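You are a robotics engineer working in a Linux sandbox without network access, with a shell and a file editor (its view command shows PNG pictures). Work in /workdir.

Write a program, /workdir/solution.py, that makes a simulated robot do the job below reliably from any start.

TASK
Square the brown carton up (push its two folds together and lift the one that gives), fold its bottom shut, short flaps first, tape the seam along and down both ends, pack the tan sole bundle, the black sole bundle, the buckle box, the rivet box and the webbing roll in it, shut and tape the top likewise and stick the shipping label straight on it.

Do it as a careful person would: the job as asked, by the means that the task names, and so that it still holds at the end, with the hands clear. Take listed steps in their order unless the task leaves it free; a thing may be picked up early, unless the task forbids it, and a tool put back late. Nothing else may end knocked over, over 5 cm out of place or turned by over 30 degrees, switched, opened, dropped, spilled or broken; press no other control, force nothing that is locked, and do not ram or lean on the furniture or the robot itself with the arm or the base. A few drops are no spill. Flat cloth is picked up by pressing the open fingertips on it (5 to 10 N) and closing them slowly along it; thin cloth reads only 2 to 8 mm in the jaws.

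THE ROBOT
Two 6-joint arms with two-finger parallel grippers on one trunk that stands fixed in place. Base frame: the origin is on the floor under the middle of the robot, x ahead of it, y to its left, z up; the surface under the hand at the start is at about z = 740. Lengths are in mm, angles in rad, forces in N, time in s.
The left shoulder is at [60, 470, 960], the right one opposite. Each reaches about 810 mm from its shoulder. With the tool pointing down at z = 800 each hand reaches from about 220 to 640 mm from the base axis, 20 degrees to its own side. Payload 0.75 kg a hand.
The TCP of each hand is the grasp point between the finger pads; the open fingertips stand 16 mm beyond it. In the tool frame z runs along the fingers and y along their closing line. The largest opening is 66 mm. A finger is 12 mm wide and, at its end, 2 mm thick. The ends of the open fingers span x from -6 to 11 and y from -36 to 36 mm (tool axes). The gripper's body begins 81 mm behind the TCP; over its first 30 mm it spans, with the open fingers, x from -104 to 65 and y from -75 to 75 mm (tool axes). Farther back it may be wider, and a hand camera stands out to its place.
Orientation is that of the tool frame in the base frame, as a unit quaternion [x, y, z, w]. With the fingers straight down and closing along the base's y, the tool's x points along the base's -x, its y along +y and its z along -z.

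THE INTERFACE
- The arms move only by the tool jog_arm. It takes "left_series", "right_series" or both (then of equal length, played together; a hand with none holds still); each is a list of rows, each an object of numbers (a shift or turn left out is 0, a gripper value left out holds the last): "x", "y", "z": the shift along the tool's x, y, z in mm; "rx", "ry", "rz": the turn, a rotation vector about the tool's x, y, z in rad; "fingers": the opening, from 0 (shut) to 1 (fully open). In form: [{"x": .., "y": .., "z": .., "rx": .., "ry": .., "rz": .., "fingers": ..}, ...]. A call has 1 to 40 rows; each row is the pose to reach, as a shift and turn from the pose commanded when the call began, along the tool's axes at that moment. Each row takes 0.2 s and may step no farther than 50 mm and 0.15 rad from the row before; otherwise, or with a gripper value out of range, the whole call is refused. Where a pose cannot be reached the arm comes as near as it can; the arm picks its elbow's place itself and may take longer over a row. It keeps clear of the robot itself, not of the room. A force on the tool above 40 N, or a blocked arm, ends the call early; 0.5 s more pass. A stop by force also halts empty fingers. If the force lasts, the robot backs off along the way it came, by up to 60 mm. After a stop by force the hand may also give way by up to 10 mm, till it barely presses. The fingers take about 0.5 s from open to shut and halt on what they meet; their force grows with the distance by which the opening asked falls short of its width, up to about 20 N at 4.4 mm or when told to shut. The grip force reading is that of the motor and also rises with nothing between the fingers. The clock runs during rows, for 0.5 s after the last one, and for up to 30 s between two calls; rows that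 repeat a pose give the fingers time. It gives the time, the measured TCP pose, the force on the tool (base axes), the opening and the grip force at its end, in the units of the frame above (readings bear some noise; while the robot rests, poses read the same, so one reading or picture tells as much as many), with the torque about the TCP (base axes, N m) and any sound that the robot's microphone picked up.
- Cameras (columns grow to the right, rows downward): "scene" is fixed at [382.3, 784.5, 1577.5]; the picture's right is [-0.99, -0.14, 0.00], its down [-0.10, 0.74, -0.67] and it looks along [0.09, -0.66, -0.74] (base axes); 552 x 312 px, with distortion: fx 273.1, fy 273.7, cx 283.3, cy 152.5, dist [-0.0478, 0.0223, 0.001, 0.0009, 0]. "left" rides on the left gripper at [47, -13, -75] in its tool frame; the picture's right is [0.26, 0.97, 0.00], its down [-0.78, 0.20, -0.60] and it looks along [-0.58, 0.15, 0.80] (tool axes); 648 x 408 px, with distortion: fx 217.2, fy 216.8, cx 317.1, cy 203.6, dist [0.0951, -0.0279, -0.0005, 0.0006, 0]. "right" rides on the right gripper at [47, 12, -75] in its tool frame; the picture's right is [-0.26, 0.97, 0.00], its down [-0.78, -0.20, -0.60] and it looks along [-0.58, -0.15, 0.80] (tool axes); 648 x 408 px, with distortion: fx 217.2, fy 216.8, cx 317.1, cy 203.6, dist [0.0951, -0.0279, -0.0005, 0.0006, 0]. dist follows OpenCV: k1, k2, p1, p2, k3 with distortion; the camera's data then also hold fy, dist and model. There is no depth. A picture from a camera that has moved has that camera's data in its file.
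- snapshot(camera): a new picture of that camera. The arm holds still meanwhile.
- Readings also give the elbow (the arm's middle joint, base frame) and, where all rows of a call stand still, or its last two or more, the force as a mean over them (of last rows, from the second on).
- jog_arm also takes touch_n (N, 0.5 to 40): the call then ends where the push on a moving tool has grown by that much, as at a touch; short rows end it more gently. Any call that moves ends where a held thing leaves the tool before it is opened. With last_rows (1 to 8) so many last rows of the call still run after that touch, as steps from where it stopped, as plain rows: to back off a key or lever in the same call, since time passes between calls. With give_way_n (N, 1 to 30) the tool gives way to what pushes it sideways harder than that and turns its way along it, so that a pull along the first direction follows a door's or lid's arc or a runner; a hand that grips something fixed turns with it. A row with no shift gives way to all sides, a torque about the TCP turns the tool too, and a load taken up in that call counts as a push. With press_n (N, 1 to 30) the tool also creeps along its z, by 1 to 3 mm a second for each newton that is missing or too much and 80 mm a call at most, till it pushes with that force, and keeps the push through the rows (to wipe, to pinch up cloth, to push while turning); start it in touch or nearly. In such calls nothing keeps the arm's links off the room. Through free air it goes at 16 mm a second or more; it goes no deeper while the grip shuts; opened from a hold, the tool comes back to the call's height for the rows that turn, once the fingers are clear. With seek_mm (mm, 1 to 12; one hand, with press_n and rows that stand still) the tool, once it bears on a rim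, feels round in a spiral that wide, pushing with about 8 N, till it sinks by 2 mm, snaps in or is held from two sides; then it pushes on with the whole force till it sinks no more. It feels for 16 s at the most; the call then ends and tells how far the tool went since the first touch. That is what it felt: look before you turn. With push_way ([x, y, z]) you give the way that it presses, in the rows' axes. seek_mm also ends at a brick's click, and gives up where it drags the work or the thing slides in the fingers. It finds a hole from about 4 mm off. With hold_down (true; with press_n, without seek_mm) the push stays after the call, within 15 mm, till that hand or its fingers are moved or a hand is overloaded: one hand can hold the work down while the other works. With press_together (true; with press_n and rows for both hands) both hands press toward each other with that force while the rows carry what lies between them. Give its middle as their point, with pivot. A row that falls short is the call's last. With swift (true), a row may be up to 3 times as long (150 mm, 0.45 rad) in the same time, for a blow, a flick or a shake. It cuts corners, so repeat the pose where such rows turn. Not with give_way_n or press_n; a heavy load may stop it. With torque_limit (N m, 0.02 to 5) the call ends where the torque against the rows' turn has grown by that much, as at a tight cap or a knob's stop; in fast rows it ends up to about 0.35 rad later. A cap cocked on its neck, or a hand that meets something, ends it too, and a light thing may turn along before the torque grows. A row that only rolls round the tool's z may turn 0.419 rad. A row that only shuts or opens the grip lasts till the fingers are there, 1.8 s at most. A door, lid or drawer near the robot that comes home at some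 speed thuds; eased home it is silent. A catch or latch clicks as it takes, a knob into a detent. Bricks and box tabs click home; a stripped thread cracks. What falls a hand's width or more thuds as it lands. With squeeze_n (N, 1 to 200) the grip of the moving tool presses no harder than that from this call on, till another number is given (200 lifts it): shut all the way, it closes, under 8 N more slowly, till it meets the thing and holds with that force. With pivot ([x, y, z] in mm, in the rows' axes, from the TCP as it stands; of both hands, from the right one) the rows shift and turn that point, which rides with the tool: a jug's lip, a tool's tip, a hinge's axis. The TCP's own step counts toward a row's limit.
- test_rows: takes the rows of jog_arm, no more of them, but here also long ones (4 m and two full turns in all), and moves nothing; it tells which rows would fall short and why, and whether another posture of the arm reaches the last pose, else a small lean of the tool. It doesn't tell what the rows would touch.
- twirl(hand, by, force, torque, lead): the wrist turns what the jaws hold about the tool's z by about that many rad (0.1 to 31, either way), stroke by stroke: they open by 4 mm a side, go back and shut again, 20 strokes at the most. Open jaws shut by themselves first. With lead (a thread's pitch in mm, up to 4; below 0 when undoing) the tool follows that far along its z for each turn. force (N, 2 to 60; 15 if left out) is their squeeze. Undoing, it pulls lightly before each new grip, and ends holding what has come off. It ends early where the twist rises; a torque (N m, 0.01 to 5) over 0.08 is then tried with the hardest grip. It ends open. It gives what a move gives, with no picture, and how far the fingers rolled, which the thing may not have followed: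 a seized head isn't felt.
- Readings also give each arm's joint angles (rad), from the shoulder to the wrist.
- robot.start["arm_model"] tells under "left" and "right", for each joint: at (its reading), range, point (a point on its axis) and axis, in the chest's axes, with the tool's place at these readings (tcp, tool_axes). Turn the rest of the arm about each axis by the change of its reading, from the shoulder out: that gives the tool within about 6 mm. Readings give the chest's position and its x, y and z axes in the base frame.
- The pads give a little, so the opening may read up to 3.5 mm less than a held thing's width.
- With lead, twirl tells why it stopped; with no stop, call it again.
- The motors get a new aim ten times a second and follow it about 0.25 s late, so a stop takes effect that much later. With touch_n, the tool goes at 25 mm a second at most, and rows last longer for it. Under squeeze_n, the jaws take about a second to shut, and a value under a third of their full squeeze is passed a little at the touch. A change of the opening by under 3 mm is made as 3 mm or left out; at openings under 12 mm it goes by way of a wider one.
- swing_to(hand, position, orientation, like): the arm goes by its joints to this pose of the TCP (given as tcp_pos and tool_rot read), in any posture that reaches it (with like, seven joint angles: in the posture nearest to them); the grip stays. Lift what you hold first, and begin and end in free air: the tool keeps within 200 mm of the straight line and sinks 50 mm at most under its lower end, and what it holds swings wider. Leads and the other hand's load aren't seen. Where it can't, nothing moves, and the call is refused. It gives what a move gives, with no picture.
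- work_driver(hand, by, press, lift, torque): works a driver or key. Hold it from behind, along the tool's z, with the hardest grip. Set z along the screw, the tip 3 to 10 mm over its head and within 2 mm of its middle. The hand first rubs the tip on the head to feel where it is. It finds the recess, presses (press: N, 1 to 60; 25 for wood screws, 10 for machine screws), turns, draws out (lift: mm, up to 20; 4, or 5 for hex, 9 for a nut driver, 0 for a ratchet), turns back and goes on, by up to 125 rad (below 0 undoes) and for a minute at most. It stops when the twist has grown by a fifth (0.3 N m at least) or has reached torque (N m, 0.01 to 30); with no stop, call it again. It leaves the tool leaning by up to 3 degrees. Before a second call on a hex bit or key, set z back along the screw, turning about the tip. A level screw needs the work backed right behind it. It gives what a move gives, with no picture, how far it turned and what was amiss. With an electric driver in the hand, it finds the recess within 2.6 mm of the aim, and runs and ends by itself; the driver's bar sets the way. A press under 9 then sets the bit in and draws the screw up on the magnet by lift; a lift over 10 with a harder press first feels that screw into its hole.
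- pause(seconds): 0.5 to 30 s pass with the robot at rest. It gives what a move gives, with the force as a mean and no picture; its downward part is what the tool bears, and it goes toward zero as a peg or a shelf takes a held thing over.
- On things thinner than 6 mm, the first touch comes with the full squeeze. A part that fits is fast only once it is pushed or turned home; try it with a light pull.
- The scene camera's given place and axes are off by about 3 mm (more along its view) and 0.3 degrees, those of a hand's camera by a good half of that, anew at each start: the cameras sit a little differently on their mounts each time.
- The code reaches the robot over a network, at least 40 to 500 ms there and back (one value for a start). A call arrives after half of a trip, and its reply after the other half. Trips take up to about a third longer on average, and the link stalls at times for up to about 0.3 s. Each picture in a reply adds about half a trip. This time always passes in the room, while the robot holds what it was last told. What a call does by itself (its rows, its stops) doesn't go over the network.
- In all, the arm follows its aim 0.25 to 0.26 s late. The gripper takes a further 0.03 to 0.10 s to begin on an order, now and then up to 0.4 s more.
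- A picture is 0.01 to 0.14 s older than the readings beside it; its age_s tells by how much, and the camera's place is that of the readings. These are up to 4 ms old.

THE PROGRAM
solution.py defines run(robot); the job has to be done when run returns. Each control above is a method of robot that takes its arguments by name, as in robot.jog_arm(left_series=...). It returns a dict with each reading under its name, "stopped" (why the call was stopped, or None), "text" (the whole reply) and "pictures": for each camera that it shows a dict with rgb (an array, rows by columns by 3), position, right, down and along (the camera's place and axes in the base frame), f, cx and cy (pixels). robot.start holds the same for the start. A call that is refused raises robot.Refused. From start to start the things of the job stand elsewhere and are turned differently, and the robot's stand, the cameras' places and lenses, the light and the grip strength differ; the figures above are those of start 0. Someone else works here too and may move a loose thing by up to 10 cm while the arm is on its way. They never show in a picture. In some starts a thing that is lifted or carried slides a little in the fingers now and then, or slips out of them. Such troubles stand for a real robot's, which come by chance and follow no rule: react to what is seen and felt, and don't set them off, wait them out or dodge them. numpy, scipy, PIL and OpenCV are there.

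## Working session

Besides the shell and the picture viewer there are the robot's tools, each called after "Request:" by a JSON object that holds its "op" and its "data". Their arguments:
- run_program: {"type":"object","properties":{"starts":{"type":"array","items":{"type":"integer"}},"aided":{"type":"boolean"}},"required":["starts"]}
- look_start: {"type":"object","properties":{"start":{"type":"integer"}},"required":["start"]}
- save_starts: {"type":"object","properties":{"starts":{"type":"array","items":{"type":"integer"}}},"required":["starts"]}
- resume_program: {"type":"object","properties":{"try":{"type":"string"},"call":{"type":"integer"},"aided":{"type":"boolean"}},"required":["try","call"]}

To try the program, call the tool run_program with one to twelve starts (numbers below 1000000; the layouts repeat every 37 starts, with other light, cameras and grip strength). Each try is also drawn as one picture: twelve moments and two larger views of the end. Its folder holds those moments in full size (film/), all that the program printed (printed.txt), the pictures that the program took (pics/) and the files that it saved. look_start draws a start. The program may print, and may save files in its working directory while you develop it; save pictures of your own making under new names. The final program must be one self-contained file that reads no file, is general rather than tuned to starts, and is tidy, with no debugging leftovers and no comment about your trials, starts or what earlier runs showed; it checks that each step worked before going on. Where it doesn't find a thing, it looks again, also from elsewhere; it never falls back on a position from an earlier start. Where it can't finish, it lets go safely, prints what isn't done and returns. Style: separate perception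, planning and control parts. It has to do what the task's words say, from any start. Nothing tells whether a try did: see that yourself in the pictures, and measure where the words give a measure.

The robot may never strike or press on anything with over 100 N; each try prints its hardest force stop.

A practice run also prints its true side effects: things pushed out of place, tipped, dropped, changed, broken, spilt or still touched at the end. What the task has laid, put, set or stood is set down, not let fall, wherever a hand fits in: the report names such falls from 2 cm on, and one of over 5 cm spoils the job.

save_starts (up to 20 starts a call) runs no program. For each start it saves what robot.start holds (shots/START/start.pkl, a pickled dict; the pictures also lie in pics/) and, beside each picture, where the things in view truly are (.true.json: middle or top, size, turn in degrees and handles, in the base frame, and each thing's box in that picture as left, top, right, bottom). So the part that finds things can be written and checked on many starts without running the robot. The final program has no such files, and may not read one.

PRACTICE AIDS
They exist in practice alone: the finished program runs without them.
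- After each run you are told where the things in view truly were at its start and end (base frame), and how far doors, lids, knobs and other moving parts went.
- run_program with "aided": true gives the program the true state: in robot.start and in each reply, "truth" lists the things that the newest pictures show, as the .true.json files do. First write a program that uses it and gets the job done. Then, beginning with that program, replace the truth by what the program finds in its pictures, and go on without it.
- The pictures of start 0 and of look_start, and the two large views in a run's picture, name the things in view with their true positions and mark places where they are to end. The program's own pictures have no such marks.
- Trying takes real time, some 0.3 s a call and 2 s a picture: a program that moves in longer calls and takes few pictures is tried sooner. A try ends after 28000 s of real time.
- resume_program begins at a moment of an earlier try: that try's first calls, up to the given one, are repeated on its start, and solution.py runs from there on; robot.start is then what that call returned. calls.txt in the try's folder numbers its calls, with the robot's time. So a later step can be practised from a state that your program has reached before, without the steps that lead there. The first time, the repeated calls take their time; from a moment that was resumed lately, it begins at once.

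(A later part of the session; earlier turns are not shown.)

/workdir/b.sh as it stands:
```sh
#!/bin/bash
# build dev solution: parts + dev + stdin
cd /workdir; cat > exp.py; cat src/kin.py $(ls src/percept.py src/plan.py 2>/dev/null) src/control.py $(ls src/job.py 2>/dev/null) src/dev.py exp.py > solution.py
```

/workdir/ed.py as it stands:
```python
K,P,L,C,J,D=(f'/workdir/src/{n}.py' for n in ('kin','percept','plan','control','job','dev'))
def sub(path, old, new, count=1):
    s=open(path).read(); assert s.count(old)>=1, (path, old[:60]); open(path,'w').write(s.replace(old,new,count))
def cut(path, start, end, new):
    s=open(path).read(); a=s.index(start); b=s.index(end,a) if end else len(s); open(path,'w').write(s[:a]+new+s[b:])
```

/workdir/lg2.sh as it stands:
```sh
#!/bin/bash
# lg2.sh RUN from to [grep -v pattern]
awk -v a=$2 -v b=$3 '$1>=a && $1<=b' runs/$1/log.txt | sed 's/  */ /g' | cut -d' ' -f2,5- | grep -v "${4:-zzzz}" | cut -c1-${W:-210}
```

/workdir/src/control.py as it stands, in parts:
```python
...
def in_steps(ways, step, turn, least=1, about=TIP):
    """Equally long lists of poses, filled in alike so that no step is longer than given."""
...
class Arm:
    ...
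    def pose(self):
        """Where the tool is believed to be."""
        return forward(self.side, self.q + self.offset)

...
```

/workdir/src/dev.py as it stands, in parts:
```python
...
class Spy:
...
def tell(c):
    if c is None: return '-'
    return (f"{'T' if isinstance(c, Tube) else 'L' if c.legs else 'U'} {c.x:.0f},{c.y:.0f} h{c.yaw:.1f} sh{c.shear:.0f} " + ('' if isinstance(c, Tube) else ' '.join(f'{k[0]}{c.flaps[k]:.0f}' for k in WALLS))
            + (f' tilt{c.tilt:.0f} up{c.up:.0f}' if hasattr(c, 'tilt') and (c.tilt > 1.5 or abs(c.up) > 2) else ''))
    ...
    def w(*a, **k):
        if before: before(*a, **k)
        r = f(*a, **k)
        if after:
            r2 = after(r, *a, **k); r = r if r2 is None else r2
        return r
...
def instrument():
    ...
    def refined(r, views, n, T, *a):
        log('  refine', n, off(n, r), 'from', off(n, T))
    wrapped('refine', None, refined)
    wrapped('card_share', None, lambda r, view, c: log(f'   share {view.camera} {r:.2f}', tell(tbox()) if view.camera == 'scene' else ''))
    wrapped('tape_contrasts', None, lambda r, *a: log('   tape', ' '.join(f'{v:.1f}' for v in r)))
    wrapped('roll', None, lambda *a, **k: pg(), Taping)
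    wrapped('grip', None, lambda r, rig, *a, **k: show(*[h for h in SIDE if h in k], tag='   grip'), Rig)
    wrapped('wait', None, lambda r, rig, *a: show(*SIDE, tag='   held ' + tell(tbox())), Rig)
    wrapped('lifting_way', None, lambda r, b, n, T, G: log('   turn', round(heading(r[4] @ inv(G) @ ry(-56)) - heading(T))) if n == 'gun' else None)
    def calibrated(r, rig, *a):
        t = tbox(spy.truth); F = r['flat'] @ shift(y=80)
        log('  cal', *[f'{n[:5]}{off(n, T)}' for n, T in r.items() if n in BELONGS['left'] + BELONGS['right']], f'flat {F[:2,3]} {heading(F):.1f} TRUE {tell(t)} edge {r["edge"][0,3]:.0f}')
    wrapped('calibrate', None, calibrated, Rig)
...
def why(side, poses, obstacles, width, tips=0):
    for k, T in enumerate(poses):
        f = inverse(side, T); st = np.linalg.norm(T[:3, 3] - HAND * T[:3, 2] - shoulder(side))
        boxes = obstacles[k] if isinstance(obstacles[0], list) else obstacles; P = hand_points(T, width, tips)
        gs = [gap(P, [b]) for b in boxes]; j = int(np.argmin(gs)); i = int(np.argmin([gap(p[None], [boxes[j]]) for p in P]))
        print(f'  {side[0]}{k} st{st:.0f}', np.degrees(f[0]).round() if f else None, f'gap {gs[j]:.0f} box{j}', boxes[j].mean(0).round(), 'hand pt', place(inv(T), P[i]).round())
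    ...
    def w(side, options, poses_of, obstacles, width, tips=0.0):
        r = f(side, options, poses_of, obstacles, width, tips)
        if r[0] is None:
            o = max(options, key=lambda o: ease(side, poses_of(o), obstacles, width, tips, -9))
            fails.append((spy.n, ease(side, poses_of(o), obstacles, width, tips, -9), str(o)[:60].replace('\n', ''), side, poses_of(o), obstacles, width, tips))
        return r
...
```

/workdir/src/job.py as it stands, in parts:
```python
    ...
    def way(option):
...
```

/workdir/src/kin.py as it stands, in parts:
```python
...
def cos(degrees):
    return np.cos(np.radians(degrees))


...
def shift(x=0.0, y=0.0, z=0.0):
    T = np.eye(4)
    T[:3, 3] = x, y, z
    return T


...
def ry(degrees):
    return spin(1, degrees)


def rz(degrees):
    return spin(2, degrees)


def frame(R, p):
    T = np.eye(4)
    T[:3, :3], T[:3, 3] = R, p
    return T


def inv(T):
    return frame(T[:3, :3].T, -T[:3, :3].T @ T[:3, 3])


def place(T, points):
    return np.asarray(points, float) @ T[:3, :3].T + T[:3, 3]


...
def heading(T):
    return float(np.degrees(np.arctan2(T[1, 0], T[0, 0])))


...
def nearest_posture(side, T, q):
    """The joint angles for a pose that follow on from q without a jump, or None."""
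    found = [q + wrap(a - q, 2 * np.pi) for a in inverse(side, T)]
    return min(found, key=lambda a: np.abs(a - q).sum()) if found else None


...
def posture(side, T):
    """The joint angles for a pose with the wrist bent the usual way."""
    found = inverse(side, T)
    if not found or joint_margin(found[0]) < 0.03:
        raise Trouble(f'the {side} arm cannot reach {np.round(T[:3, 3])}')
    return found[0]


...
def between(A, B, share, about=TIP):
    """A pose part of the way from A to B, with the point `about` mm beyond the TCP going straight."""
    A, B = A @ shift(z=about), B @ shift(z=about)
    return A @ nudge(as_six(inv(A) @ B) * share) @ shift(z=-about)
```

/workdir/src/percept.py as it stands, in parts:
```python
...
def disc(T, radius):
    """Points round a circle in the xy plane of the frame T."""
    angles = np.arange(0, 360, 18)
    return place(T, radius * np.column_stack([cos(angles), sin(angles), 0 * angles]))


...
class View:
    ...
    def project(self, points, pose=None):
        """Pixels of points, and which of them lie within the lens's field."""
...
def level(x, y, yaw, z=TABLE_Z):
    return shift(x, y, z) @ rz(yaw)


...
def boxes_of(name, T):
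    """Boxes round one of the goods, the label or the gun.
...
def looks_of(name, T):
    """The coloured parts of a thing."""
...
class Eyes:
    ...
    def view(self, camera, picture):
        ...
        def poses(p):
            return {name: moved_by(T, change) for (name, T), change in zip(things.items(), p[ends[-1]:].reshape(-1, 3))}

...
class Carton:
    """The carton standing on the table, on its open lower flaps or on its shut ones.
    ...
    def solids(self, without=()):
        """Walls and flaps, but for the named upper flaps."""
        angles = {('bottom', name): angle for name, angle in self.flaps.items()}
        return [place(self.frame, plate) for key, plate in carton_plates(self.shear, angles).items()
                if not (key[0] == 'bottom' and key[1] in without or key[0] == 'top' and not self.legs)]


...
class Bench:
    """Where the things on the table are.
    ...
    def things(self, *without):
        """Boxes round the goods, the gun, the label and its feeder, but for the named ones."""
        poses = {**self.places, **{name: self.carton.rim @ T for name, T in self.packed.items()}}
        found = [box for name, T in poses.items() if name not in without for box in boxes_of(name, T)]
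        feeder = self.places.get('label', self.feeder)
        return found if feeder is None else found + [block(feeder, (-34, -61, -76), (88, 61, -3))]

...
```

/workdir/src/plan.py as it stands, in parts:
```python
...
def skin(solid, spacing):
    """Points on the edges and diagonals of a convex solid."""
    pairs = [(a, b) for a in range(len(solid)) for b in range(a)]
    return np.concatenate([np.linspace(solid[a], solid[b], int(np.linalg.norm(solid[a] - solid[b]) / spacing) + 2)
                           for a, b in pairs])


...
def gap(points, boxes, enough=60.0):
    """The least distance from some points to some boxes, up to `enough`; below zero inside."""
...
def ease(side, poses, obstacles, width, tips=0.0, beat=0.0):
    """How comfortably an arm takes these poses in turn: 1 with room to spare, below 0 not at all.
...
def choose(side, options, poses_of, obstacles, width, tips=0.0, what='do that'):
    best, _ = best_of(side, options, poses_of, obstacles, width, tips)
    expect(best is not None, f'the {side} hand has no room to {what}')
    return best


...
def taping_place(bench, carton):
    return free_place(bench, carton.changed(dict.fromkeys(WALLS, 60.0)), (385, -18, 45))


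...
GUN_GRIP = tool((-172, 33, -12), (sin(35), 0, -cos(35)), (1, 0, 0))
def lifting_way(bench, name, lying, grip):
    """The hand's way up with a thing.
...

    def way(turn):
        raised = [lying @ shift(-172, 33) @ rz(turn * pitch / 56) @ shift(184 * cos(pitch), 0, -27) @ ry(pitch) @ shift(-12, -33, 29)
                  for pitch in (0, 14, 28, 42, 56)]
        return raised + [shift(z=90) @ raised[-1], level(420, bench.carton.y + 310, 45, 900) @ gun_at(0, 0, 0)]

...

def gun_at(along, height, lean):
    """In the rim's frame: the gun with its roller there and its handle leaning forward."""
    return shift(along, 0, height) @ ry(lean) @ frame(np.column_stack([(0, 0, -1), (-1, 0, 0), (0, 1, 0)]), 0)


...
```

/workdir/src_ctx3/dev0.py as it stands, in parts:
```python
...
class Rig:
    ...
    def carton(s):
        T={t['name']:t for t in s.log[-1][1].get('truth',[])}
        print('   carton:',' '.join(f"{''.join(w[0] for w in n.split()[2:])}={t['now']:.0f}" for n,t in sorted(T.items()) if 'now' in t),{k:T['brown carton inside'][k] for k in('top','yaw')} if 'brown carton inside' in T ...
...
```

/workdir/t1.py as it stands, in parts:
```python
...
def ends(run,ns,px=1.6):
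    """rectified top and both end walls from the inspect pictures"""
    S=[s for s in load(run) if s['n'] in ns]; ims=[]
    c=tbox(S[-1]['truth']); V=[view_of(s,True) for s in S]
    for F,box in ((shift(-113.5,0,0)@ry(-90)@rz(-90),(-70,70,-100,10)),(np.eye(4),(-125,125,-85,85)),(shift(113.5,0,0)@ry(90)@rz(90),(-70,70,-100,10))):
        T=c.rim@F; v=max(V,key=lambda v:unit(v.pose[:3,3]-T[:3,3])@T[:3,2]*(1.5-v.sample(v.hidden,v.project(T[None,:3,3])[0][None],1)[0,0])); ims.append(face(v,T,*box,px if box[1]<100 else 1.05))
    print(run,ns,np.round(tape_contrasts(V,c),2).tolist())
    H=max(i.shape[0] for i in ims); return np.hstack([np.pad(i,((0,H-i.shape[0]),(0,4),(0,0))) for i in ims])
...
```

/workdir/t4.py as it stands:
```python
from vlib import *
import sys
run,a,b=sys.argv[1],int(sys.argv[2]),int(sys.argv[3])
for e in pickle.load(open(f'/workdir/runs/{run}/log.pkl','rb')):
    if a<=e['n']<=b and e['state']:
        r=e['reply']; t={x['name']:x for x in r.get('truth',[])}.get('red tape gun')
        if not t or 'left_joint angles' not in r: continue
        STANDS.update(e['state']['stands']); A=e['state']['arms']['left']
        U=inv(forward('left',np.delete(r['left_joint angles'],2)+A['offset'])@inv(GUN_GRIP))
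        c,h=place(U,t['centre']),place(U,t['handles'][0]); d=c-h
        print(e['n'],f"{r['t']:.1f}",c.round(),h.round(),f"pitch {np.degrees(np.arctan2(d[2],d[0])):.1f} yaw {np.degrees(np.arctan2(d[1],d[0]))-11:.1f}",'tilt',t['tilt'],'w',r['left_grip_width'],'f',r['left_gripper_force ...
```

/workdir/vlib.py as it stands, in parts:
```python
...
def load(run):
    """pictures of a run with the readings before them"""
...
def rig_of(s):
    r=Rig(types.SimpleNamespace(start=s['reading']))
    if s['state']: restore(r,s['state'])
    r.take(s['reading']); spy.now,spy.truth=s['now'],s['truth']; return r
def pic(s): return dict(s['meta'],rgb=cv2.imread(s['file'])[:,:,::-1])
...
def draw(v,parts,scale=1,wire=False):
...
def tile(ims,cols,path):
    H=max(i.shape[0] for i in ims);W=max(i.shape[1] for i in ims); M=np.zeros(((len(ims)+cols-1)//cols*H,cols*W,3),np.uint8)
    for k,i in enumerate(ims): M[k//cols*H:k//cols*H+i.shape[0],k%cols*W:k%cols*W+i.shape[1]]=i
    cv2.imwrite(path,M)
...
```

```bash
cd /workdir && ./b.sh <<'E' && FLAGS=-n ./mockall.sh 0 14 18 30 19 6 && grep -h "   turn" /tmp/m{0,14,18,30,19,6}/log.txt | awk '{printf $5" "}'
AID=False
E
ls runs/077_start0/mark*
```

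```text
[0] 472 finished| calls 474 sim 1151s cpu 27s|

[14] 147 Trouble: the left arm cannot reach [436. 392. 804.]|151 GAVE UP taping the bottom| calls 153 sim 355s cpu 11s open_tube/l/gun:-1|

[18] 144 Trouble: the left hand has no room to raise the gun|149 GAVE UP taping the bottom| calls 151 sim 353s cpu 9s|

[30] 483 finished| calls 485 sim 1168s cpu 31s open_tube/l/gun:1|

[19] 482 finished| calls 484 sim 1164s cpu 32s shift_flat/r/tan s:1 open_tube/l/gun:-2 pick_up/l/label:0 flip/l/gun:2|

[6] 490 finished| calls 492 sim 1173s cpu 28s open_tube/r/tan s:2|

runs/077_start0/mark_104.pkl
runs/077_start0/mark_124.pkl
runs/077_start0/mark_145.pkl
runs/077_start0/mark_167.pkl
runs/077_start0/mark_190.pkl
runs/077_start0/mark_234.pkl
runs/077_start0/mark_253.pkl
runs/077_start0/mark_271.pkl
runs/077_start0/mark_275.pkl
runs/077_start0/mark_289.pkl
runs/077_start0/mark_32.pkl
runs/077_start0/mark_327.pkl
runs/077_start0/mark_346.pkl
runs/077_start0/mark_398.pkl
runs/077_start0/mark_412.pkl
runs/077_start0/mark_464.pkl
runs/077_start0/mark_478.pkl
runs/077_start0/mark_488.pkl
runs/077_start0/mark_541.pkl
runs/077_start0/mark_554.pkl
runs/077_start0/mark_609.pkl
runs/077_start0/mark_62.pkl
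runs/077_start0/mark_623.pkl
runs/077_start0/mark_633.pkl
runs/077_start0/mark_687.pkl
runs/077_start0/mark_702.pkl
runs/077_start0/mark_756.pkl
runs/077_start0/mark_772.pkl
runs/077_start0/mark_end.pkl
runs/077_start0/mark_s0.pkl
runs/077_start0/mark_s1.pkl
runs/077_start0/mark_s2.pkl
runs/077_start0/mark_s3.pkl
```

```bash
cd /workdir && cat > e1.py <<'E'
from ed import *
cut(L, "    def way(turn):\n        raised", "def gun_at(", '''    def way(turn, about):
        raised = [lying @ shift(184 * cos(pitch) - 172, 33, -27) @ shift(-about) @ rz(turn * min(1, pitch / 21)) @ shift(about)
                  @ ry(pitch) @ shift(-12, -33, 29) for pitch in range(0, 57, 7)]
        return raised + [shift(z=90) @ raised[-1], level(420, bench.carton.y + 310, 45, 900) @ gun_at(0, 0, 0)]

    shape = np.concatenate([skin(box, 15.0) for box in boxes_of('gun', np.eye(4))])
    others = bench.things('gun') + bench.carton.solids()
    ways = [[T @ grip for T in poses] for poses in (way(turn, about) for turn in (20, 35, 0, 50) for about in (60, 0, 120))
            if min(gap(place(T, shape), others) for T in poses[2:]) > 5]
    return choose('left', ways, lambda way: way[1:], others, 22, what='raise the gun')


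''')
sub(D, "heading(r[4] @ inv(G)", "heading(r[8] @ inv(G)")
E
python3 e1.py; cat > t7.py <<'E'
from vlib import *
Ls=pickle.load(open('layouts.pkl','rb'))
for k in range(37):
    b=Bench(Ls[k]); b.carton=Carton(0,0,0,90,True); b.carton=taping_place(b,b.carton); T=b.places['gun']
    try: w=lifting_way(b,'gun',T,GUN_GRIP)
    except Trouble as e: print(k,e); continue
    tr=in_steps({'l':[T@GUN_GRIP]+w},12,0.1)['l']; q=posture('left',tr[0]); Q=[q]
    for p in tr[1:]: Q.append(nearest_posture('left',p,Q[-1]))
    Q=np.array(Q); 
    print(k,'t',round(heading(w[8]@inv(GUN_GRIP)@ry(-56))-heading(T)),'y',round(w[8][1,3]-w[0][1,3]),f'e{ease("left",w[1:],b.things("gun")+b.carton.solids(),22):.1f} q5 {np.degrees(Q[:,4].min()):.0f} dq {np.abs(np.diff(Q,axis=0)).max():.2f}',end=' | ' if k%3<2 else '\n')
E
python3 t7.py
```

```text
0 t 20 y -30 e1.0 q5 15 dq 0.42 | 1 t 20 y -8 e1.0 q5 20 dq 0.31 | 2 t 20 y -10 e1.0 q5 18 dq 0.34
3 t 20 y 13 e1.0 q5 23 dq 0.24 | 4 t 35 y -14 e1.0 q5 17 dq 0.40 | 5 t 20 y 13 e1.0 q5 23 dq 0.24
6 t 20 y -9 e1.0 q5 21 dq 0.30 | 7 t 20 y -8 e1.0 q5 16 dq 0.39 | 8 t 50 y -18 e1.0 q5 16 dq 0.34
9 t 20 y -8 e1.0 q5 16 dq 0.39 | 10 t 20 y -6 e1.0 q5 22 dq 0.28 | 11 t 20 y -8 e1.0 q5 21 dq 0.29
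12 t 20 y 14 e1.0 q5 26 dq 0.21 | 13 t 20 y 12 e1.0 q5 22 dq 0.26 | 14 t 35 y -49 e1.0 q5 12 dq 0.49
15 t 20 y -8 e1.0 q5 22 dq 0.29 | 16 t 35 y -13 e1.0 q5 14 dq 0.50 | 17 t 20 y 13 e0.8 q5 23 dq 0.23
18 t 50 y -18 e0.0 q5 12 dq 0.38 | 19 t 0 y -1 e0.9 q5 28 dq 0.25 | 20 t 20 y 12 e1.0 q5 23 dq 0.25
21 t 20 y -7 e1.0 q5 17 dq 0.36 | 22 t 20 y 13 e0.5 q5 21 dq 0.24 | 23 t 20 y -8 e1.0 q5 16 dq 0.39
24 t 20 y 13 e0.5 q5 21 dq 0.24 | 25 t 20 y -8 e1.0 q5 20 dq 0.32 | 26 t 35 y -13 e1.0 q5 17 dq 0.37
27 t 35 y -17 e0.8 q5 13 dq 0.48 | 28 t 20 y -6 e1.0 q5 19 dq 0.33 | 29 t 20 y -8 e1.0 q5 20 dq 0.31
30 the left hand has no room to raise the gun
31 t 0 y 1 e0.8 q5 30 dq 0.23 | 32 the left hand has no room to raise the gun
33 t 20 y 15 e1.0 q5 18 dq 0.34 | 34 t 20 y 12 e1.0 q5 24 dq 0.24 | 35 the left hand has no room to raise the gun
36 t 20 y -11 e1.0 q5 16 dq 0.38 | 
```

```bash
cd /workdir && cat > e1.py <<'E'
from ed import *
cut(L, "    def way(turn, about):\n        raised", "def gun_at(", '''    upright = level(420, bench.carton.y + 310, 45, 900) @ gun_at(0, 0, 0)

    def way(turn, about):
        raised = [lying @ shift(184 * cos(pitch) - 172 - pitch / 2, 33, -27) @ shift(-about) @ rz(turn * min(1, pitch / 21))
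                  @ shift(about) @ ry(pitch) @ shift(-12, -33, 29) for pitch in range(0, 57, 7)]
        return raised + [frame(between(raised[-1], upright, 0.3, 0)[:3, :3], raised[-1][:3, 3] + (-40, 0, 90)), upright]

    shape = np.concatenate([skin(box, 15.0) for box in boxes_of('gun', np.eye(4))])
    others = bench.things('gun') + bench.carton.solids()
    ways = [[T @ grip for T in poses] for poses in (way(turn, about) for turn in (20, 35, 0, 50) for about in (60, 0, 120, 184))
            if min(gap(place(T, shape), others) for T in poses[2:]) > 5]
    return choose('left', ways, lambda way: way[1:], others, 22, what='raise the gun')


''')
E
python3 e1.py; cat >> t7.py <<'E'
print()
for k in map(int,sys.argv[1:]):
    b=Bench(Ls[k]); b.carton=Carton(0,0,0,90,True); b.carton=taping_place(b,b.carton); T=b.places['gun']; print(k,b.carton.x,b.carton.y)
    choose=lambda s,ways,*a,**k:[ (print(round(heading(w[8]@inv(GUN_GRIP)@ry(-56)))),why('left',w[-3:],a[1],22)) for w in ways[:2]]
    lifting_way(b,'gun',T,GUN_GRIP)
E
python3 t7.py 30 | cut -c1-150
```

```text
0 t 20 y -29 e1.0 q5 16 dq 0.42 | 1 t 20 y -8 e1.0 q5 20 dq 0.31 | 2 t 20 y -8 e1.0 q5 18 dq 0.34
3 t 20 y 13 e1.0 q5 23 dq 0.24 | 4 t 20 y -8 e1.0 q5 17 dq 0.36 | 5 t 20 y 13 e1.0 q5 23 dq 0.24
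6 t 20 y -8 e1.0 q5 21 dq 0.30 | 7 t 20 y -8 e1.0 q5 16 dq 0.38 | 8 t 20 y -8 e1.0 q5 16 dq 0.35
9 t 20 y -8 e1.0 q5 16 dq 0.38 | 10 t 20 y -8 e1.0 q5 22 dq 0.28 | 11 t 20 y -8 e1.0 q5 21 dq 0.29
12 t 20 y 13 e1.0 q5 26 dq 0.21 | 13 t 20 y 13 e1.0 q5 22 dq 0.26 | 14 t 35 y -48 e1.0 q5 12 dq 0.48
15 t 20 y -8 e1.0 q5 22 dq 0.29 | 16 t 20 y -8 e1.0 q5 14 dq 0.44 | 17 t 20 y 13 e1.0 q5 23 dq 0.23
18 t 20 y -8 e1.0 q5 12 dq 0.44 | 19 t 20 y 13 e0.1 q5 29 dq 0.18 | 20 t 20 y -8 e1.0 q5 23 dq 0.26
21 t 20 y -8 e1.0 q5 17 dq 0.36 | 22 t 20 y -8 e1.0 q5 21 dq 0.25 | 23 t 20 y -8 e1.0 q5 16 dq 0.38
24 t 20 y -8 e1.0 q5 21 dq 0.25 | 25 t 20 y -8 e1.0 q5 20 dq 0.31 | 26 t 20 y -8 e1.0 q5 17 dq 0.33
27 t 20 y -8 e1.0 q5 13 dq 0.44 | 28 t 20 y -8 e1.0 q5 19 dq 0.33 | 29 t 20 y -8 e1.0 q5 20 dq 0.31
30 the left hand has no room to raise the gun
31 the left hand has no room to raise the gun
32 the left hand has no room to raise the gun
33 t 20 y -8 e1.0 q5 18 dq 0.35 | 34 t 20 y -8 e1.0 q5 24 dq 0.25 | 35 the left hand has no room to raise the gun
36 t 20 y -8 e1.0 q5 16 dq 0.37 | 
30 385.0 -18.0Traceback (most recent call last):
  File "/workdir/t7.py", line 15, in <module>
    lifting_way(b,'gun',T,GUN_GRIP)
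    ~~~~~~~~~~~^^^^^^^^^^^^^^^^^^^^
  File "/workdir/src/plan.py", line 445, in lifting_way
    return choose('left', ways, lambda way: way[1:], others, 22, what='raise the gun')
  File "/workdir/src/plan.py", line 75, in choose
    expect(best is not None, f'the {side} hand has no room to {what}')
    ~~~~~~^^^^^^^^^^^^^^^^^^^^^^^^^^^^^^^^^^^^^^^^^^^^^^^^^^^^^^^^^^^^
  File "/workdir/src/kin.py", line 26, in expect
    raise Trouble(complaint)
vlib.Trouble: the left hand has no room to raise the gun
```

```bash
cd /workdir && cat > e1.py <<'E'
from ed import *
cut(L, "    upright = level(420, bench", "def gun_at(", '''    upright = level(420, bench.carton.y + 310, 45, 900) @ gun_at(0, 0, 0) @ grip

    def way(turn, about):
        raised = [lying @ shift(184 * cos(pitch) - 172 - pitch / 2, 33, -27) @ shift(-about) @ rz(turn * min(1, pitch / 21))
                  @ shift(about) @ ry(pitch) @ shift(-12, -33, 29) @ grip for pitch in range(0, 57, 7)]
        return raised + [frame(between(raised[-1], upright, 0.25)[:3, :3], raised[-1][:3, 3] + (-20, 15, 100)), upright]

    gun = place(inv(grip), np.concatenate([skin(box, 15.0) for box in boxes_of('gun', np.eye(4))]))
    others = bench.things('gun') + bench.carton.solids()
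    ways = [way(turn, about) for turn in (20, 35, 0, 50) for about in (60, 0, 120, 184)]
    return choose('left', [way for way in ways if min(gap(place(T, gun), others) for T in way[2:]) > 5],
                  lambda way: way[1:], others, 22, what='raise the gun')


''')
E
python3 e1.py; sed -i '/^print()$/,$d' t7.py; python3 t7.py | cut -c1-150
```

```text
0 t 20 y -29 e1.0 q5 16 dq 0.42 | 1 t 20 y -8 e1.0 q5 20 dq 0.31 | 2 t 20 y -8 e1.0 q5 18 dq 0.34
3 t 20 y 13 e1.0 q5 23 dq 0.24 | 4 t 20 y -8 e1.0 q5 17 dq 0.36 | 5 t 20 y 13 e1.0 q5 23 dq 0.24
6 t 20 y -8 e1.0 q5 21 dq 0.30 | 7 t 20 y -8 e1.0 q5 16 dq 0.38 | 8 t 20 y -8 e1.0 q5 16 dq 0.35
9 t 20 y -8 e1.0 q5 16 dq 0.38 | 10 t 20 y -8 e1.0 q5 22 dq 0.28 | 11 t 20 y -8 e1.0 q5 21 dq 0.29
12 t 20 y 13 e1.0 q5 26 dq 0.21 | 13 t 20 y 13 e1.0 q5 22 dq 0.26 | 14 t 35 y -48 e1.0 q5 12 dq 0.48
15 t 20 y -8 e1.0 q5 22 dq 0.29 | 16 t 20 y -8 e1.0 q5 14 dq 0.44 | 17 t 20 y 13 e1.0 q5 23 dq 0.23
18 t 20 y -8 e1.0 q5 12 dq 0.44 | 19 t 0 y 0 e1.0 q5 28 dq 0.24 | 20 t 20 y -8 e1.0 q5 23 dq 0.26
21 t 20 y -8 e1.0 q5 17 dq 0.36 | 22 t 20 y -8 e1.0 q5 21 dq 0.25 | 23 t 20 y -8 e1.0 q5 16 dq 0.38
24 t 20 y -8 e1.0 q5 21 dq 0.25 | 25 t 20 y -8 e1.0 q5 20 dq 0.31 | 26 t 20 y -8 e1.0 q5 17 dq 0.33
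27 t 20 y -8 e1.0 q5 13 dq 0.44 | 28 t 20 y -8 e1.0 q5 19 dq 0.33 | 29 t 20 y -8 e1.0 q5 20 dq 0.31
30 the left hand has no room to raise the gun
31 t 0 y 0 e1.0 q5 30 dq 0.23 | 32 the left hand has no room to raise the gun
33 t 20 y -8 e1.0 q5 18 dq 0.35 | 34 t 20 y -8 e1.0 q5 24 dq 0.25 | 35 the left hand has no room to raise the gun
36 t 20 y -8 e1.0 q5 16 dq 0.37 | 
```

```bash
cd /workdir && cat > t8.py <<'E'
from vlib import *
Ls=pickle.load(open('layouts.pkl','rb'))
b=Bench(Ls[30]); b.carton=Carton(0,0,0,90,True); b.carton=taping_place(b,b.carton); T=b.places['gun']; print(tell(b.carton),T[:3,3])
gun = place(inv(GUN_GRIP), np.concatenate([skin(box, 15.0) for box in boxes_of('gun', np.eye(4))]))
g0=gap
def gap(p,bx,*a):
    r=g0(p,bx,*a)
    return 60 if len(p)==len(gun) else r
def choose(s,ways,f,others,*a,**k):
    for w in ways[:12:2]:
        print([round(g0(place(T,gun),others)) for T in w],[round(ease('left',[T],others,22),1) for T in w])
    print([round(g0(place(ways[8][-2],gun),[o])) for o in others]); why('left',ways[8][-3:],others,22)
lifting_way(b,'gun',T,GUN_GRIP)
E
python3 t8.py | sed 's/np.float64//g' | cut -c1-200
```

```text
L 385,-18 h45.0 sh90 f60 l60 b60 r60 [595. 160. 778.]Traceback (most recent call last):
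  File "/workdir/t8.py", line 13, in <module>
    lifting_way(b,'gun',T,GUN_GRIP)
    ~~~~~~~~~~~^^^^^^^^^^^^^^^^^^^^
  File "/workdir/src/plan.py", line 444, in lifting_way
    return choose('left', [way for way in ways if min(gap(place(T, gun), others) for T in way[2:]) > 5],
                  lambda way: way[1:], others, 22, what='raise the gun')
  File "/workdir/src/plan.py", line 75, in choose
    expect(best is not None, f'the {side} hand has no room to {what}')
    ~~~~~~^^^^^^^^^^^^^^^^^^^^^^^^^^^^^^^^^^^^^^^^^^^^^^^^^^^^^^^^^^^^
  File "/workdir/src/kin.py", line 26, in expect
    raise Trouble(complaint)
vlib.Trouble: the left hand has no room to raise the gun
```

```bash
cd /workdir && sed -i 's/^g0=gap/import vlib\ng0=gap/; s/^lifting_way(b/vlib.gap=gap; vlib.choose=choose\nlifting_way(b/' t8.py && python3 t8.py | sed 's/np.float64//g' | cut -c1-200
```

```text
L 385,-18 h45.0 sh90 f60 l60 b60 r60 [595. 160. 778.]
[25, 28, 30, 17, 21, 26, 32, 32, 30, 53, 60] [(0.8), (-0.1), (-0.1), (-0.1), (-0.1), 1.0, 1.0, 1.0, 1.0, 1.0, 1.0]
[25, 21, 16, 11, 13, 17, 15, 17, 21, 48, 60] [(0.8), (-0.1), (-0.1), (-0.1), (0.8), 1.0, 1.0, 1.0, 1.0, 1.0, 1.0]
[25, 30, 4, -2, -2, -2, 7, 21, 34, 54, 60] [(0.8), (-0.1), (-0.1), (-0.1), (-0.1), (0.4), 1.0, 1.0, 1.0, 1.0, 1.0]
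[25, 18, 13, 13, 11, 8, 5, 2, 0, 44, 60] [(0.8), (-0.1), (-0.1), (-0.1), (0.4), 1.0, 1.0, 1.0, 1.0, 1.0, 1.0]
[25, 25, 25, 25, 25, 25, 26, 29, 34, 60, 60] [(0.8), (0.2), (-0.1), (0.4), 1.0, 1.0, 1.0, 1.0, 1.0, 1.0, 1.0]
[25, 25, 25, 25, 25, 25, 26, 29, 34, 60, 60] [(0.8), (0.2), (-0.1), (0.4), 1.0, 1.0, 1.0, 1.0, 1.0, 1.0, 1.0]
[60, 60, 60, 60, 60, 60, 60, 60, 60, 60, 60, 60, 60, 60, 60, 60, 60, 60, 60]
  l0 st531 [  33.   33.   69.   11.   96. -148.] gap 56 box7 [327.  40. 870.] hand pt [-10.  22.  -9.]
  l1 st504 [  25.   17.   79.   28.   93. -124.] gap 60 box0 [525. 360. 824.] hand pt [-16.  11. -72.]
  l2 st334 [ 21. -22. 124.  40.  31. -50.] gap 60 box0 [525. 360. 824.] hand pt [-16.  11. -72.]
```

```bash
cd /workdir && sed -i 's/for turn in (20, 35, 0, 50) for about/for turn in (20, 35, 0, -6, 50) for about/' src/plan.py && python3 t7.py | tail -3 | cut -c1-150; ./b.sh <<'E'
AID=False
RESUME=('077_start0','346')
UNTIL=4
E
```

```text
30 t -6 y 9 e0.8 q5 26 dq 0.24 | 31 t 0 y 0 e1.0 q5 30 dq 0.23 | 32 t -6 y 9 e0.8 q5 26 dq 0.24
33 t 20 y -8 e1.0 q5 18 dq 0.35 | 34 t 20 y -8 e1.0 q5 24 dq 0.25 | 35 t -6 y 9 e0.8 q5 26 dq 0.24
36 t 20 y -8 e1.0 q5 16 dq 0.37 | 
```

Request:
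{"op": "resume_program", "data": {"try": "077_start0", "call": 346, "aided": true}}

```text
start 0: the program ran to its end; ended at 801 s after 82 calls; force stops 0; side effects: none; picture: runs/079_start0/film.png
truly, at the start (base frame, mm): tan sole bundle middle [565.0, -374.0, 768.0], turned 83.0 degrees; brown carton inside top [362.0, 150.0, 823.0], turned -94.0 degrees; black sole bundle middle [580.0, -285.0, 768.0], turned 83.0 degrees; buckle box middle [411.0, -356.0, 767.0], turned 76.0 degrees; rivet box middle [424.0, -279.0, 765.0], turned 76.0 degrees; webbing roll middle [453.0, -200.0, 761.0], turned 80.0 degrees; shipping label middle [532.0, 503.0, 824.0], turned -92.0 degrees; brown carton left wall middle [408.0, 177.0, 748.0], turned to 2.0 degrees (shut 90.0, open 0.0); brown carton left bottom flap middle [321.0, 183.0, 748.0], turned to 0.0 degrees (shut 90.0, open 0.0); brown carton front bottom flap middle [315.0, 153.0, 742.0], turned to 0.0 degrees (shut 90.0, open 0.0); brown carton left top flap middle [496.0, 171.0, 748.0], turned to 0.0 degrees (shut 90.0, open 0.0); brown carton front top flap middle [497.0, 141.0, 742.0], turned to 0.0 degrees (shut 90.0, open 0.0); red tape gun middle [455.0, 356.0, 778.0], turned -2.0 degrees; brown carton back bottom flap middle [304.0, -6.0, 751.0], turned to 0.0 degrees (shut 90.0, open 0.0); brown carton back wall middle [395.0, -12.0, 751.0], turned to 178.0 degrees (shut 90.0, open 0.0); brown carton back top flap middle [486.0, -19.0, 751.0], turned to 0.0 degrees (shut 90.0, open 0.0)
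truly, at the end (base frame, mm): brown carton middle [323.0, 42.0, 871.0], turned -134.0 degrees; tan sole bundle middle [566.0, -374.0, 768.0], turned 83.0 degrees; brown carton inside top [382.0, -15.0, 916.0], turned -134.0 degrees; black sole bundle middle [581.0, -286.0, 768.0], turned 83.0 degrees; buckle box middle [412.0, -356.0, 767.0], turned 76.0 degrees; rivet box middle [425.0, -279.0, 765.0], turned 76.0 degrees; webbing roll middle [453.0, -200.0, 761.0], turned 80.0 degrees; shipping label middle [533.0, 503.0, 824.0], turned -92.0 degrees; brown carton right bottom flap middle [332.0, -66.0, 918.0], turned to 90.0 degrees (shut 90.0, open 0.0); brown carton right wall middle [304.0, -95.0, 871.0], turned to 90.0 degrees (shut 90.0, open 0.0); brown carton left bottom flap middle [432.0, 36.0, 918.0], turned to 90.0 degrees (shut 90.0, open 0.0); brown carton left wall middle [460.0, 65.0, 871.0], turned to 90.0 degrees (shut 90.0, open 0.0); brown carton front bottom flap middle [352.0, 13.0, 922.0], turned to 90.2 degrees (shut 90.0, open 0.0); brown carton back bottom flap middle [412.0, -44.0, 922.0], turned to 90.3 degrees (shut 90.0, open 0.0); brown carton back wall middle [441.0, -72.0, 871.0], turned to 90.0 degrees (shut 90.0, open 0.0); brown carton right top flap middle [304.0, -95.0, 784.0], turned to 0.0 degrees (shut 90.0, open 0.0)
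truly, parts that move: brown carton left wall turns from 90 (shut) to 0 (open) degrees: 2 at the start, 2 to 90.1 on the way, 90 at the end; brown carton left bottom flap turns from 90 (shut) to 0 (open) degrees: 0 at the start, 0 to 90 on the way, 90 at the end; brown carton front bottom flap turns from 90 (shut) to 0 (open) degrees: 0 at the start, 0 to 90.3 on the way, 90.2 at the end; brown carton left top flap turns from 90 (shut) to 0 (open) degrees: 0 at the start, 0 to 0 on the way, -0 at the end; brown carton front top flap turns from 90 (shut) to 0 (open) degrees: 0 at the start, 0 to 1 on the way, 1 at the end; brown carton back bottom flap turns from 90 (shut) to 0 (open) degrees: 0 at the start, 0 to 90.3 on the way, 90.3 at the end; brown carton back wall turns from 90 (shut) to 0 (open) degrees: 178 at the start, 89.9 to 178 on the way, 90 at the end; brown carton back top flap turns from 90 (shut) to 0 (open) degrees: 0 at the start, 0 to 0 on the way, 0 at the end
428 finished
```

```bash
cd /workdir && W=170 ./lg2.sh 079_start0 346 430 share; python3 t4.py 079_start0 352 420 | awk 'NR%2==1' | cut -c1-110
```

```text
346 == 3 taping the bottom
351 SEEN L 383,-14 h46.5 sh89 f51 l85 b51 r85 (0.75) TRUE L 385,-14 h46.0 sh90 f53 l87 b53 r87
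351 > pick_up left gun
354 refine gun [-4, 0, 0, 0] from [-3, -1, 0, -1]
356 refine gun [-3, 0, 0, 0] from [-4, 0, 0, 0]
356 turn 20
360 grip l tip[424 342 766] lag[2 0 0] F[-4 1 2] w22
361 INHAND gun [-4. -0. 1.] tilt 87 w 21.8
362 done L 385,-14 h46.0 sh90 f53 l87 b53 r87
384 roller [-127. 1. -43.] lean 0 lag[-2. 1. 0.] F[-7. -7. -4.] w21.8 TRUE [-126. -0. -40.] lean -0 L 385,-16 h46.0 sh90 f90 l90 b90 r90
385 !! heard: rip
385 roller [-106. -6. -41.] lean -1 lag[20. -6. 2.] F[-10. -7. -3.] w23.5 TRUE [-124. -6. -43.] lean 5 L 385,-16 h46.0 sh90 f90 l90 b90 r90
386 !! heard: rip
386 roller [-103. -6. -17.] lean -2 lag[23. -6. 3.] F[-5. -1. -7.] w23.8 TRUE [-125. -7. -19.] lean 6 L 385,-16 h46.0 sh90 f90 l90 b90 r90
387 roller [-101. -11. 9.] lean -2 lag[ 25. -11. 7.] F[ 1. 4. -6.] w23.5 TRUE [-121. -9. 7.] lean 5 L 385,-16 h46.0 sh90 f90 l90 b90 r90
388 roller [-102. -3. 17.] lean 3 lag[10. -3. -1.] F[-5. -7. -2.] w21.8 TRUE [-101. -2. 18.] lean 3 L 385,-16 h46.0 sh90 f90 l90 b90 r90
389 roller [-96. -1. 18.] lean 5 lag[ 0. -1. -1.] F[-4. -8. -2.] w21.8 TRUE [-95. 0. 18.] lean 5 L 385,-16 h45.9 sh90 f90 l90 b90 r90
390 !! heard: rip
390 roller [-97. 2. 15.] lean 6 lag[-1. 2. 0.] F[-3. -3. 3.] w21.8 TRUE [-97. 2. 16.] lean 6 L 385,-16 h45.9 sh90 f90 l90 b90 r90
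391 !! heard: rip
391 roller [-78. 4. 16.] lean 6 lag[-8. 4. 1.] F[-5. -5. 5.] w21.8 TRUE [-79. 5. 15.] lean 6 L 385,-16 h45.9 sh90 f90 l90 b90 r90
398 !! heard: rip, rip, rip, rip
398 roller [90. 4. 14.] lean 35 lag[ 0. 4. -1.] F[-2. 4. 1.] w21.8 TRUE [88. 5. 15.] lean 35 L 383,-14 h45.9 sh90 f90 l90 b90 r90
399 !! heard: rip
399 roller [110. 5. 8.] lean 59 lag[ 2. 5. -7.] F[-2. 4. 0.] w22.1 TRUE [104. 4. 14.] lean 61 L 383,-14 h45.9 sh90 f90 l90 b90 r90
400 roller [126. 4. 1.] lean 72 lag[ 6. 4. -10.] F[-2. 3. -3.] w21.8 TRUE [126. 4. 1.] lean 71 L 383,-14 h45.9 sh90 f90 l90 b90 r90
401 roller [133. 1. -7.] lean 77 lag[-0. 1. 5.] F[-0. 0. -2.] w21.8 TRUE [133. 3. -8.] lean 76 L 383,-14 h46.0 sh90 f90 l90 b90 r90
402 roller [127. 0. -12.] lean 77 lag[1. 0. 0.] F[ 5. -5. -6.] w21.8 TRUE [126. 3. -11.] lean 77 L 383,-14 h46.0 sh90 f90 l90 b90 r90
403 !! heard: rip
403 roller [117. 3. -14.] lean 77 lag[-9. 3. -2.] F[ 8. -5. -6.] w23.5 TRUE [127. 1. -31.] lean 69 L 383,-14 h46.1 sh90 f90 l90 b90 r90
404 !! heard: rip
404 roller [114. 5. -36.] lean 76 lag[-12. 5. -0.] F[ 4. 0. -2.] w23.6 TRUE [129. 4. -59.] lean 67 L 382,-14 h46.1 sh90 f90 l90 b90 r90
405 roller [104. 3. -32.] lean 52 lag[-21. 3. 4.] F[ 4. -7. -6.] w24.1 TRUE [130. 3. -48.] lean 41 L 382,-14 h46.1 sh90 f90 l90 b90 r90
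406 roller [106. 3. -34.] lean 44 lag[-20. 3. 3.] F[ 4. -7. -5.] w24.1 TRUE [133. 4. -46.] lean 34 L 382,-14 h46.1 sh90 f90 l90 b90 r90
407 roller [107. 4. -34.] lean 38 lag[-22. 4. 3.] F[ 4. -5. -4.] w24.1 TRUE [134. 4. -44.] lean 28 L 382,-14 h46.1 sh90 f90 l90 b90 r90
408 roller [108. 4. -35.] lean 32 lag[-23. 4. 2.] F[ 2. -4. -5.] w24.1 TRUE [136. 4. -41.] lean 23 L 382,-14 h46.1 sh90 f90 l90 b90 r90
409 roller [111. 2. -34.] lean 26 lag[-23. 2. 3.] F[ 4. -6. -5.] w24.1 TRUE [140. 4. -37.] lean 17 L 382,-14 h46.1 sh90 f90 l90 b90 r90
410 INHAND gun [ 1. 4. -1.] tilt 89 w 23.5
410 roller [157. 2. -33.] lean 24 lag[1. 2. 4.] F[-3. 5. -4.] w23.5 TRUE [179. 6. -34.] lean 17 L 382,-14 h46.1 sh90 f90 l90 b90 r90
412 > put_back left
413 !! heard: snap
417 INHAND gun [3. 1. 3.] tilt 14 w 21.8
421 grip l tip[425 341 768] lag[ 3 -1 2] F[ 0 -1 -2] w46
422 done L 382,-15 h45.8 sh90 f90 l90 b90 r90
428 SEEN L 380,-14 h46.6 sh90 f86 l90 b87 r90 (0.74) TRUE L 382,-15 h45.8 sh90 f90 l90 b90 r90
428 tape 0.9 0.9 0.8 0.8 0.8 0.8 0.8 0.8 0.8 0.8 0.8 0.8 0.8 0.3 0.3
428 tape 0.9 0.9 0.8 0.8 0.8 0.8 0.8 0.8 0.8 0.8 0.8 0.8 0.8 0.3 0.3
428 finished
428 end
352 645.5 [-138.   53. -105.] [-231.   34. -105.] pitch -0.3 yaw 0.3 tilt 0 w 45.7 f 0.1
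355 648.8 [-137.   51.  -46.] [-231.   34.  -46.] pitch 0.3 yaw -1.0 tilt 0 w 45.7 f 0.1
358 652.3 [-139.   50.    1.] [-233.   33.    0.] pitch 0.2 yaw -0.3 tilt 0 w 45.7 f 0.0
360 655.2 [-140.   50.    0.] [-234.   32.    0.] pitch 0.1 yaw 0.3 tilt 0 w 21.8 f 20.0
362 665.9 [-143.   50.   -3.] [-237.   33.    2.] pitch -3.3 yaw -0.9 tilt 94 w 21.8 f 19.6
364 667.9 [-143.   50.   -3.] [-236.   33.    3.] pitch -3.2 yaw -0.7 tilt 93 w 21.8 f 19.8
366 672.0 [-143.   51.   -3.] [-237.   34.    2.] pitch -3.2 yaw -0.4 tilt 93 w 21.8 f 20.1
370 677.7 [-143.   50.   -3.] [-237.   33.    3.] pitch -3.3 yaw -0.5 tilt 93 w 21.8 f 20.2
374 683.6 [-143.   50.   -3.] [-236.   33.    2.] pitch -3.3 yaw -0.5 tilt 93 w 21.8 f 19.9
378 688.4 [-143.   51.   -3.] [-237.   33.    2.] pitch -3.4 yaw -0.7 tilt 93 w 21.8 f 19.9
380 696.3 [-143.   50.   -3.] [-237.   32.    2.] pitch -3.0 yaw -0.3 tilt 93 w 21.8 f 19.7
382 698.5 [-144.   50.   -2.] [-238.   32.    3.] pitch -3.2 yaw -0.1 tilt 93 w 21.8 f 20.4
384 701.2 [-143.   49.   -3.] [-237.   32.    2.] pitch -3.5 yaw -0.5 tilt 93 w 21.8 f 19.1
386 704.4 [-145.   54.   -2.] [-235.   24.    1.] pitch -2.0 yaw 7.2 tilt 93 w 23.8 f 19.8
388 708.6 [-141.   50.   -1.] [-235.   32.    1.] pitch -1.1 yaw -0.4 tilt 91 w 21.8 f 20.2
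390 711.8 [-142.   50.   -1.] [-235.   32.    1.] pitch -1.3 yaw -0.2 tilt 91 w 21.8 f 19.7
392 715.7 [-141.   51.   -1.] [-235.   33.    1.] pitch -1.4 yaw 0.1 tilt 91 w 21.8 f 19.5
394 720.2 [-141.   50.   -1.] [-235.   33.    1.] pitch -1.4 yaw -0.8 tilt 91 w 21.8 f 20.2
396 723.9 [-141.   50.   -2.] [-234.   32.    1.] pitch -1.7 yaw -0.4 tilt 91 w 21.8 f 20.1
398 731.9 [-141.   51.   -1.] [-234.   33.    0.] pitch -0.7 yaw 0.2 tilt 90 w 21.8 f 20.3
400 739.2 [-141.   52.   -1.] [-234.   35.   -2.] pitch 0.4 yaw -0.8 tilt 89 w 21.8 f 20.1
402 742.8 [-141.   52.   -0.] [-234.   35.   -1.] pitch 0.3 yaw -0.5 tilt 90 w 21.8 f 19.8
404 747.1 [-140.   46.    2.] [-235.   44.   -5.] pitch 3.8 yaw -9.4 tilt 92 w 23.6 f 20.1
406 752.0 [-140.   46.    2.] [-235.   44.   -5.] pitch 3.9 yaw -10.1 tilt 89 w 24.1 f 19.9
408 755.2 [-140.   46.    2.] [-235.   44.   -4.] pitch 3.3 yaw -9.6 tilt 88 w 24.1 f 19.9
410 758.2 [-141.   46.    2.] [-235.   41.   -3.] pitch 3.1 yaw -7.6 tilt 89 w 23.5 f 19.9
412 761.5 [-140.   46.    1.] [-235.   40.   -3.] pitch 2.3 yaw -7.5 tilt 89 w 23.5 f 20.1
414 765.2 [-139.   49.   -0.] [-233.   36.   -1.] pitch 0.0 yaw -2.8 tilt 90 w 22.1 f 20.1
416 767.2 [-140.   49.   -0.] [-234.   36.   -0.] pitch 0.0 yaw -2.7 tilt 90 w 21.9 f 20.4
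418 778.1 [-136.   49.   -1.] [-229.   33.    5.] pitch -3.8 yaw -0.9 tilt 4 w 21.8 f 20.2
420 780.7 [-136.   49.   -0.] [-230.   32.    0.] pitch -0.3 yaw -0.6 tilt 0 w 21.8 f 20.2
```

```bash
cd /workdir && cat t1.py; ls runs/079_start0/*.png | tr '\n' ' ' | sed 's/runs.079_start0.//g'
```

```text
from vlib import *
def ends(run,ns,px=1.6):
    """rectified top and both end walls from the inspect pictures"""
    S=[s for s in load(run) if s['n'] in ns]; ims=[]
    c=tbox(S[-1]['truth']); V=[view_of(s,True) for s in S]
    for F,box in ((shift(-113.5,0,0)@ry(-90)@rz(-90),(-70,70,-100,10)),(np.eye(4),(-125,125,-85,85)),(shift(113.5,0,0)@ry(90)@rz(90),(-70,70,-100,10))):
        T=c.rim@F; v=max(V,key=lambda v:unit(v.pose[:3,3]-T[:3,3])@T[:3,2]*(1.5-v.sample(v.hidden,v.project(T[None,:3,3])[0][None],1)[0,0])); ims.append(face(v,T,*box,px if box[1]<100 else 1.05))
    print(run,ns,np.round(tape_contrasts(V,c),2).tolist())
    H=max(i.shape[0] for i in ims); return np.hstack([np.pad(i,((0,H-i.shape[0]),(0,4),(0,0))) for i in ims])
if __name__=='__main__':
    tile([ends('073_start1',range(275,278)),ends('073_start1',range(639,642)),ends('073_start7',range(319,322)),ends('073_start7',range(702,705))],1,'v/a.png')
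film.png p000_scene.png p349_left.png p350_right.png p351_scene.png p354_left.png p356_left.png p367_right.png p369_right.png p371_right.png p372_scene.png p375_right.png p376_scene.png p426_left.png p427_right.png p428_scene.png 
```

```bash
cd /workdir && cat > t9.py <<'E'
from t1 import *
S=[s for s in load('079_start0') if s['n'] in (367,369,371,372)]
ims=[]
for s in S:
    r=rig_of(s); v=r.eyes.view(s['cam'],pic(s)); a=r.arms['left']; U=a.pose@a.held
    parts=looks_of('gun',U)+[('orange',[disc(U@shift(-107,60,z),54) for z in (-24,24)])]
    c=v.project(place(U,(-130,45,0))[None])[0][0]; k=2 if s['cam']!='scene' else 3
    im=draw(v,parts,k); c=(c*k).astype(int); im=np.pad(im,((250,250),(250,250),(0,0)))[c[1]+250-230:c[1]+250+230,c[0]+250-130:c[0]+250+130]; ims.append(im)
e=ends('079_start0',range(426,429)); top=np.hstack(ims)
tile([top,np.pad(e,((0,0),(0,0),(0,0)))],1,'v/a.png'); im=cv2.imread('v/a.png')[:460+e.shape[0]]; cv2.imwrite('v/a.png',im)
E
python3 t9.py
```

```text
079_start0 range(426, 429) [0.9, 0.93, 0.76, 0.77, 0.67, nan, nan, nan, nan, nan, nan, nan, nan, 0.32, 0.3]
```

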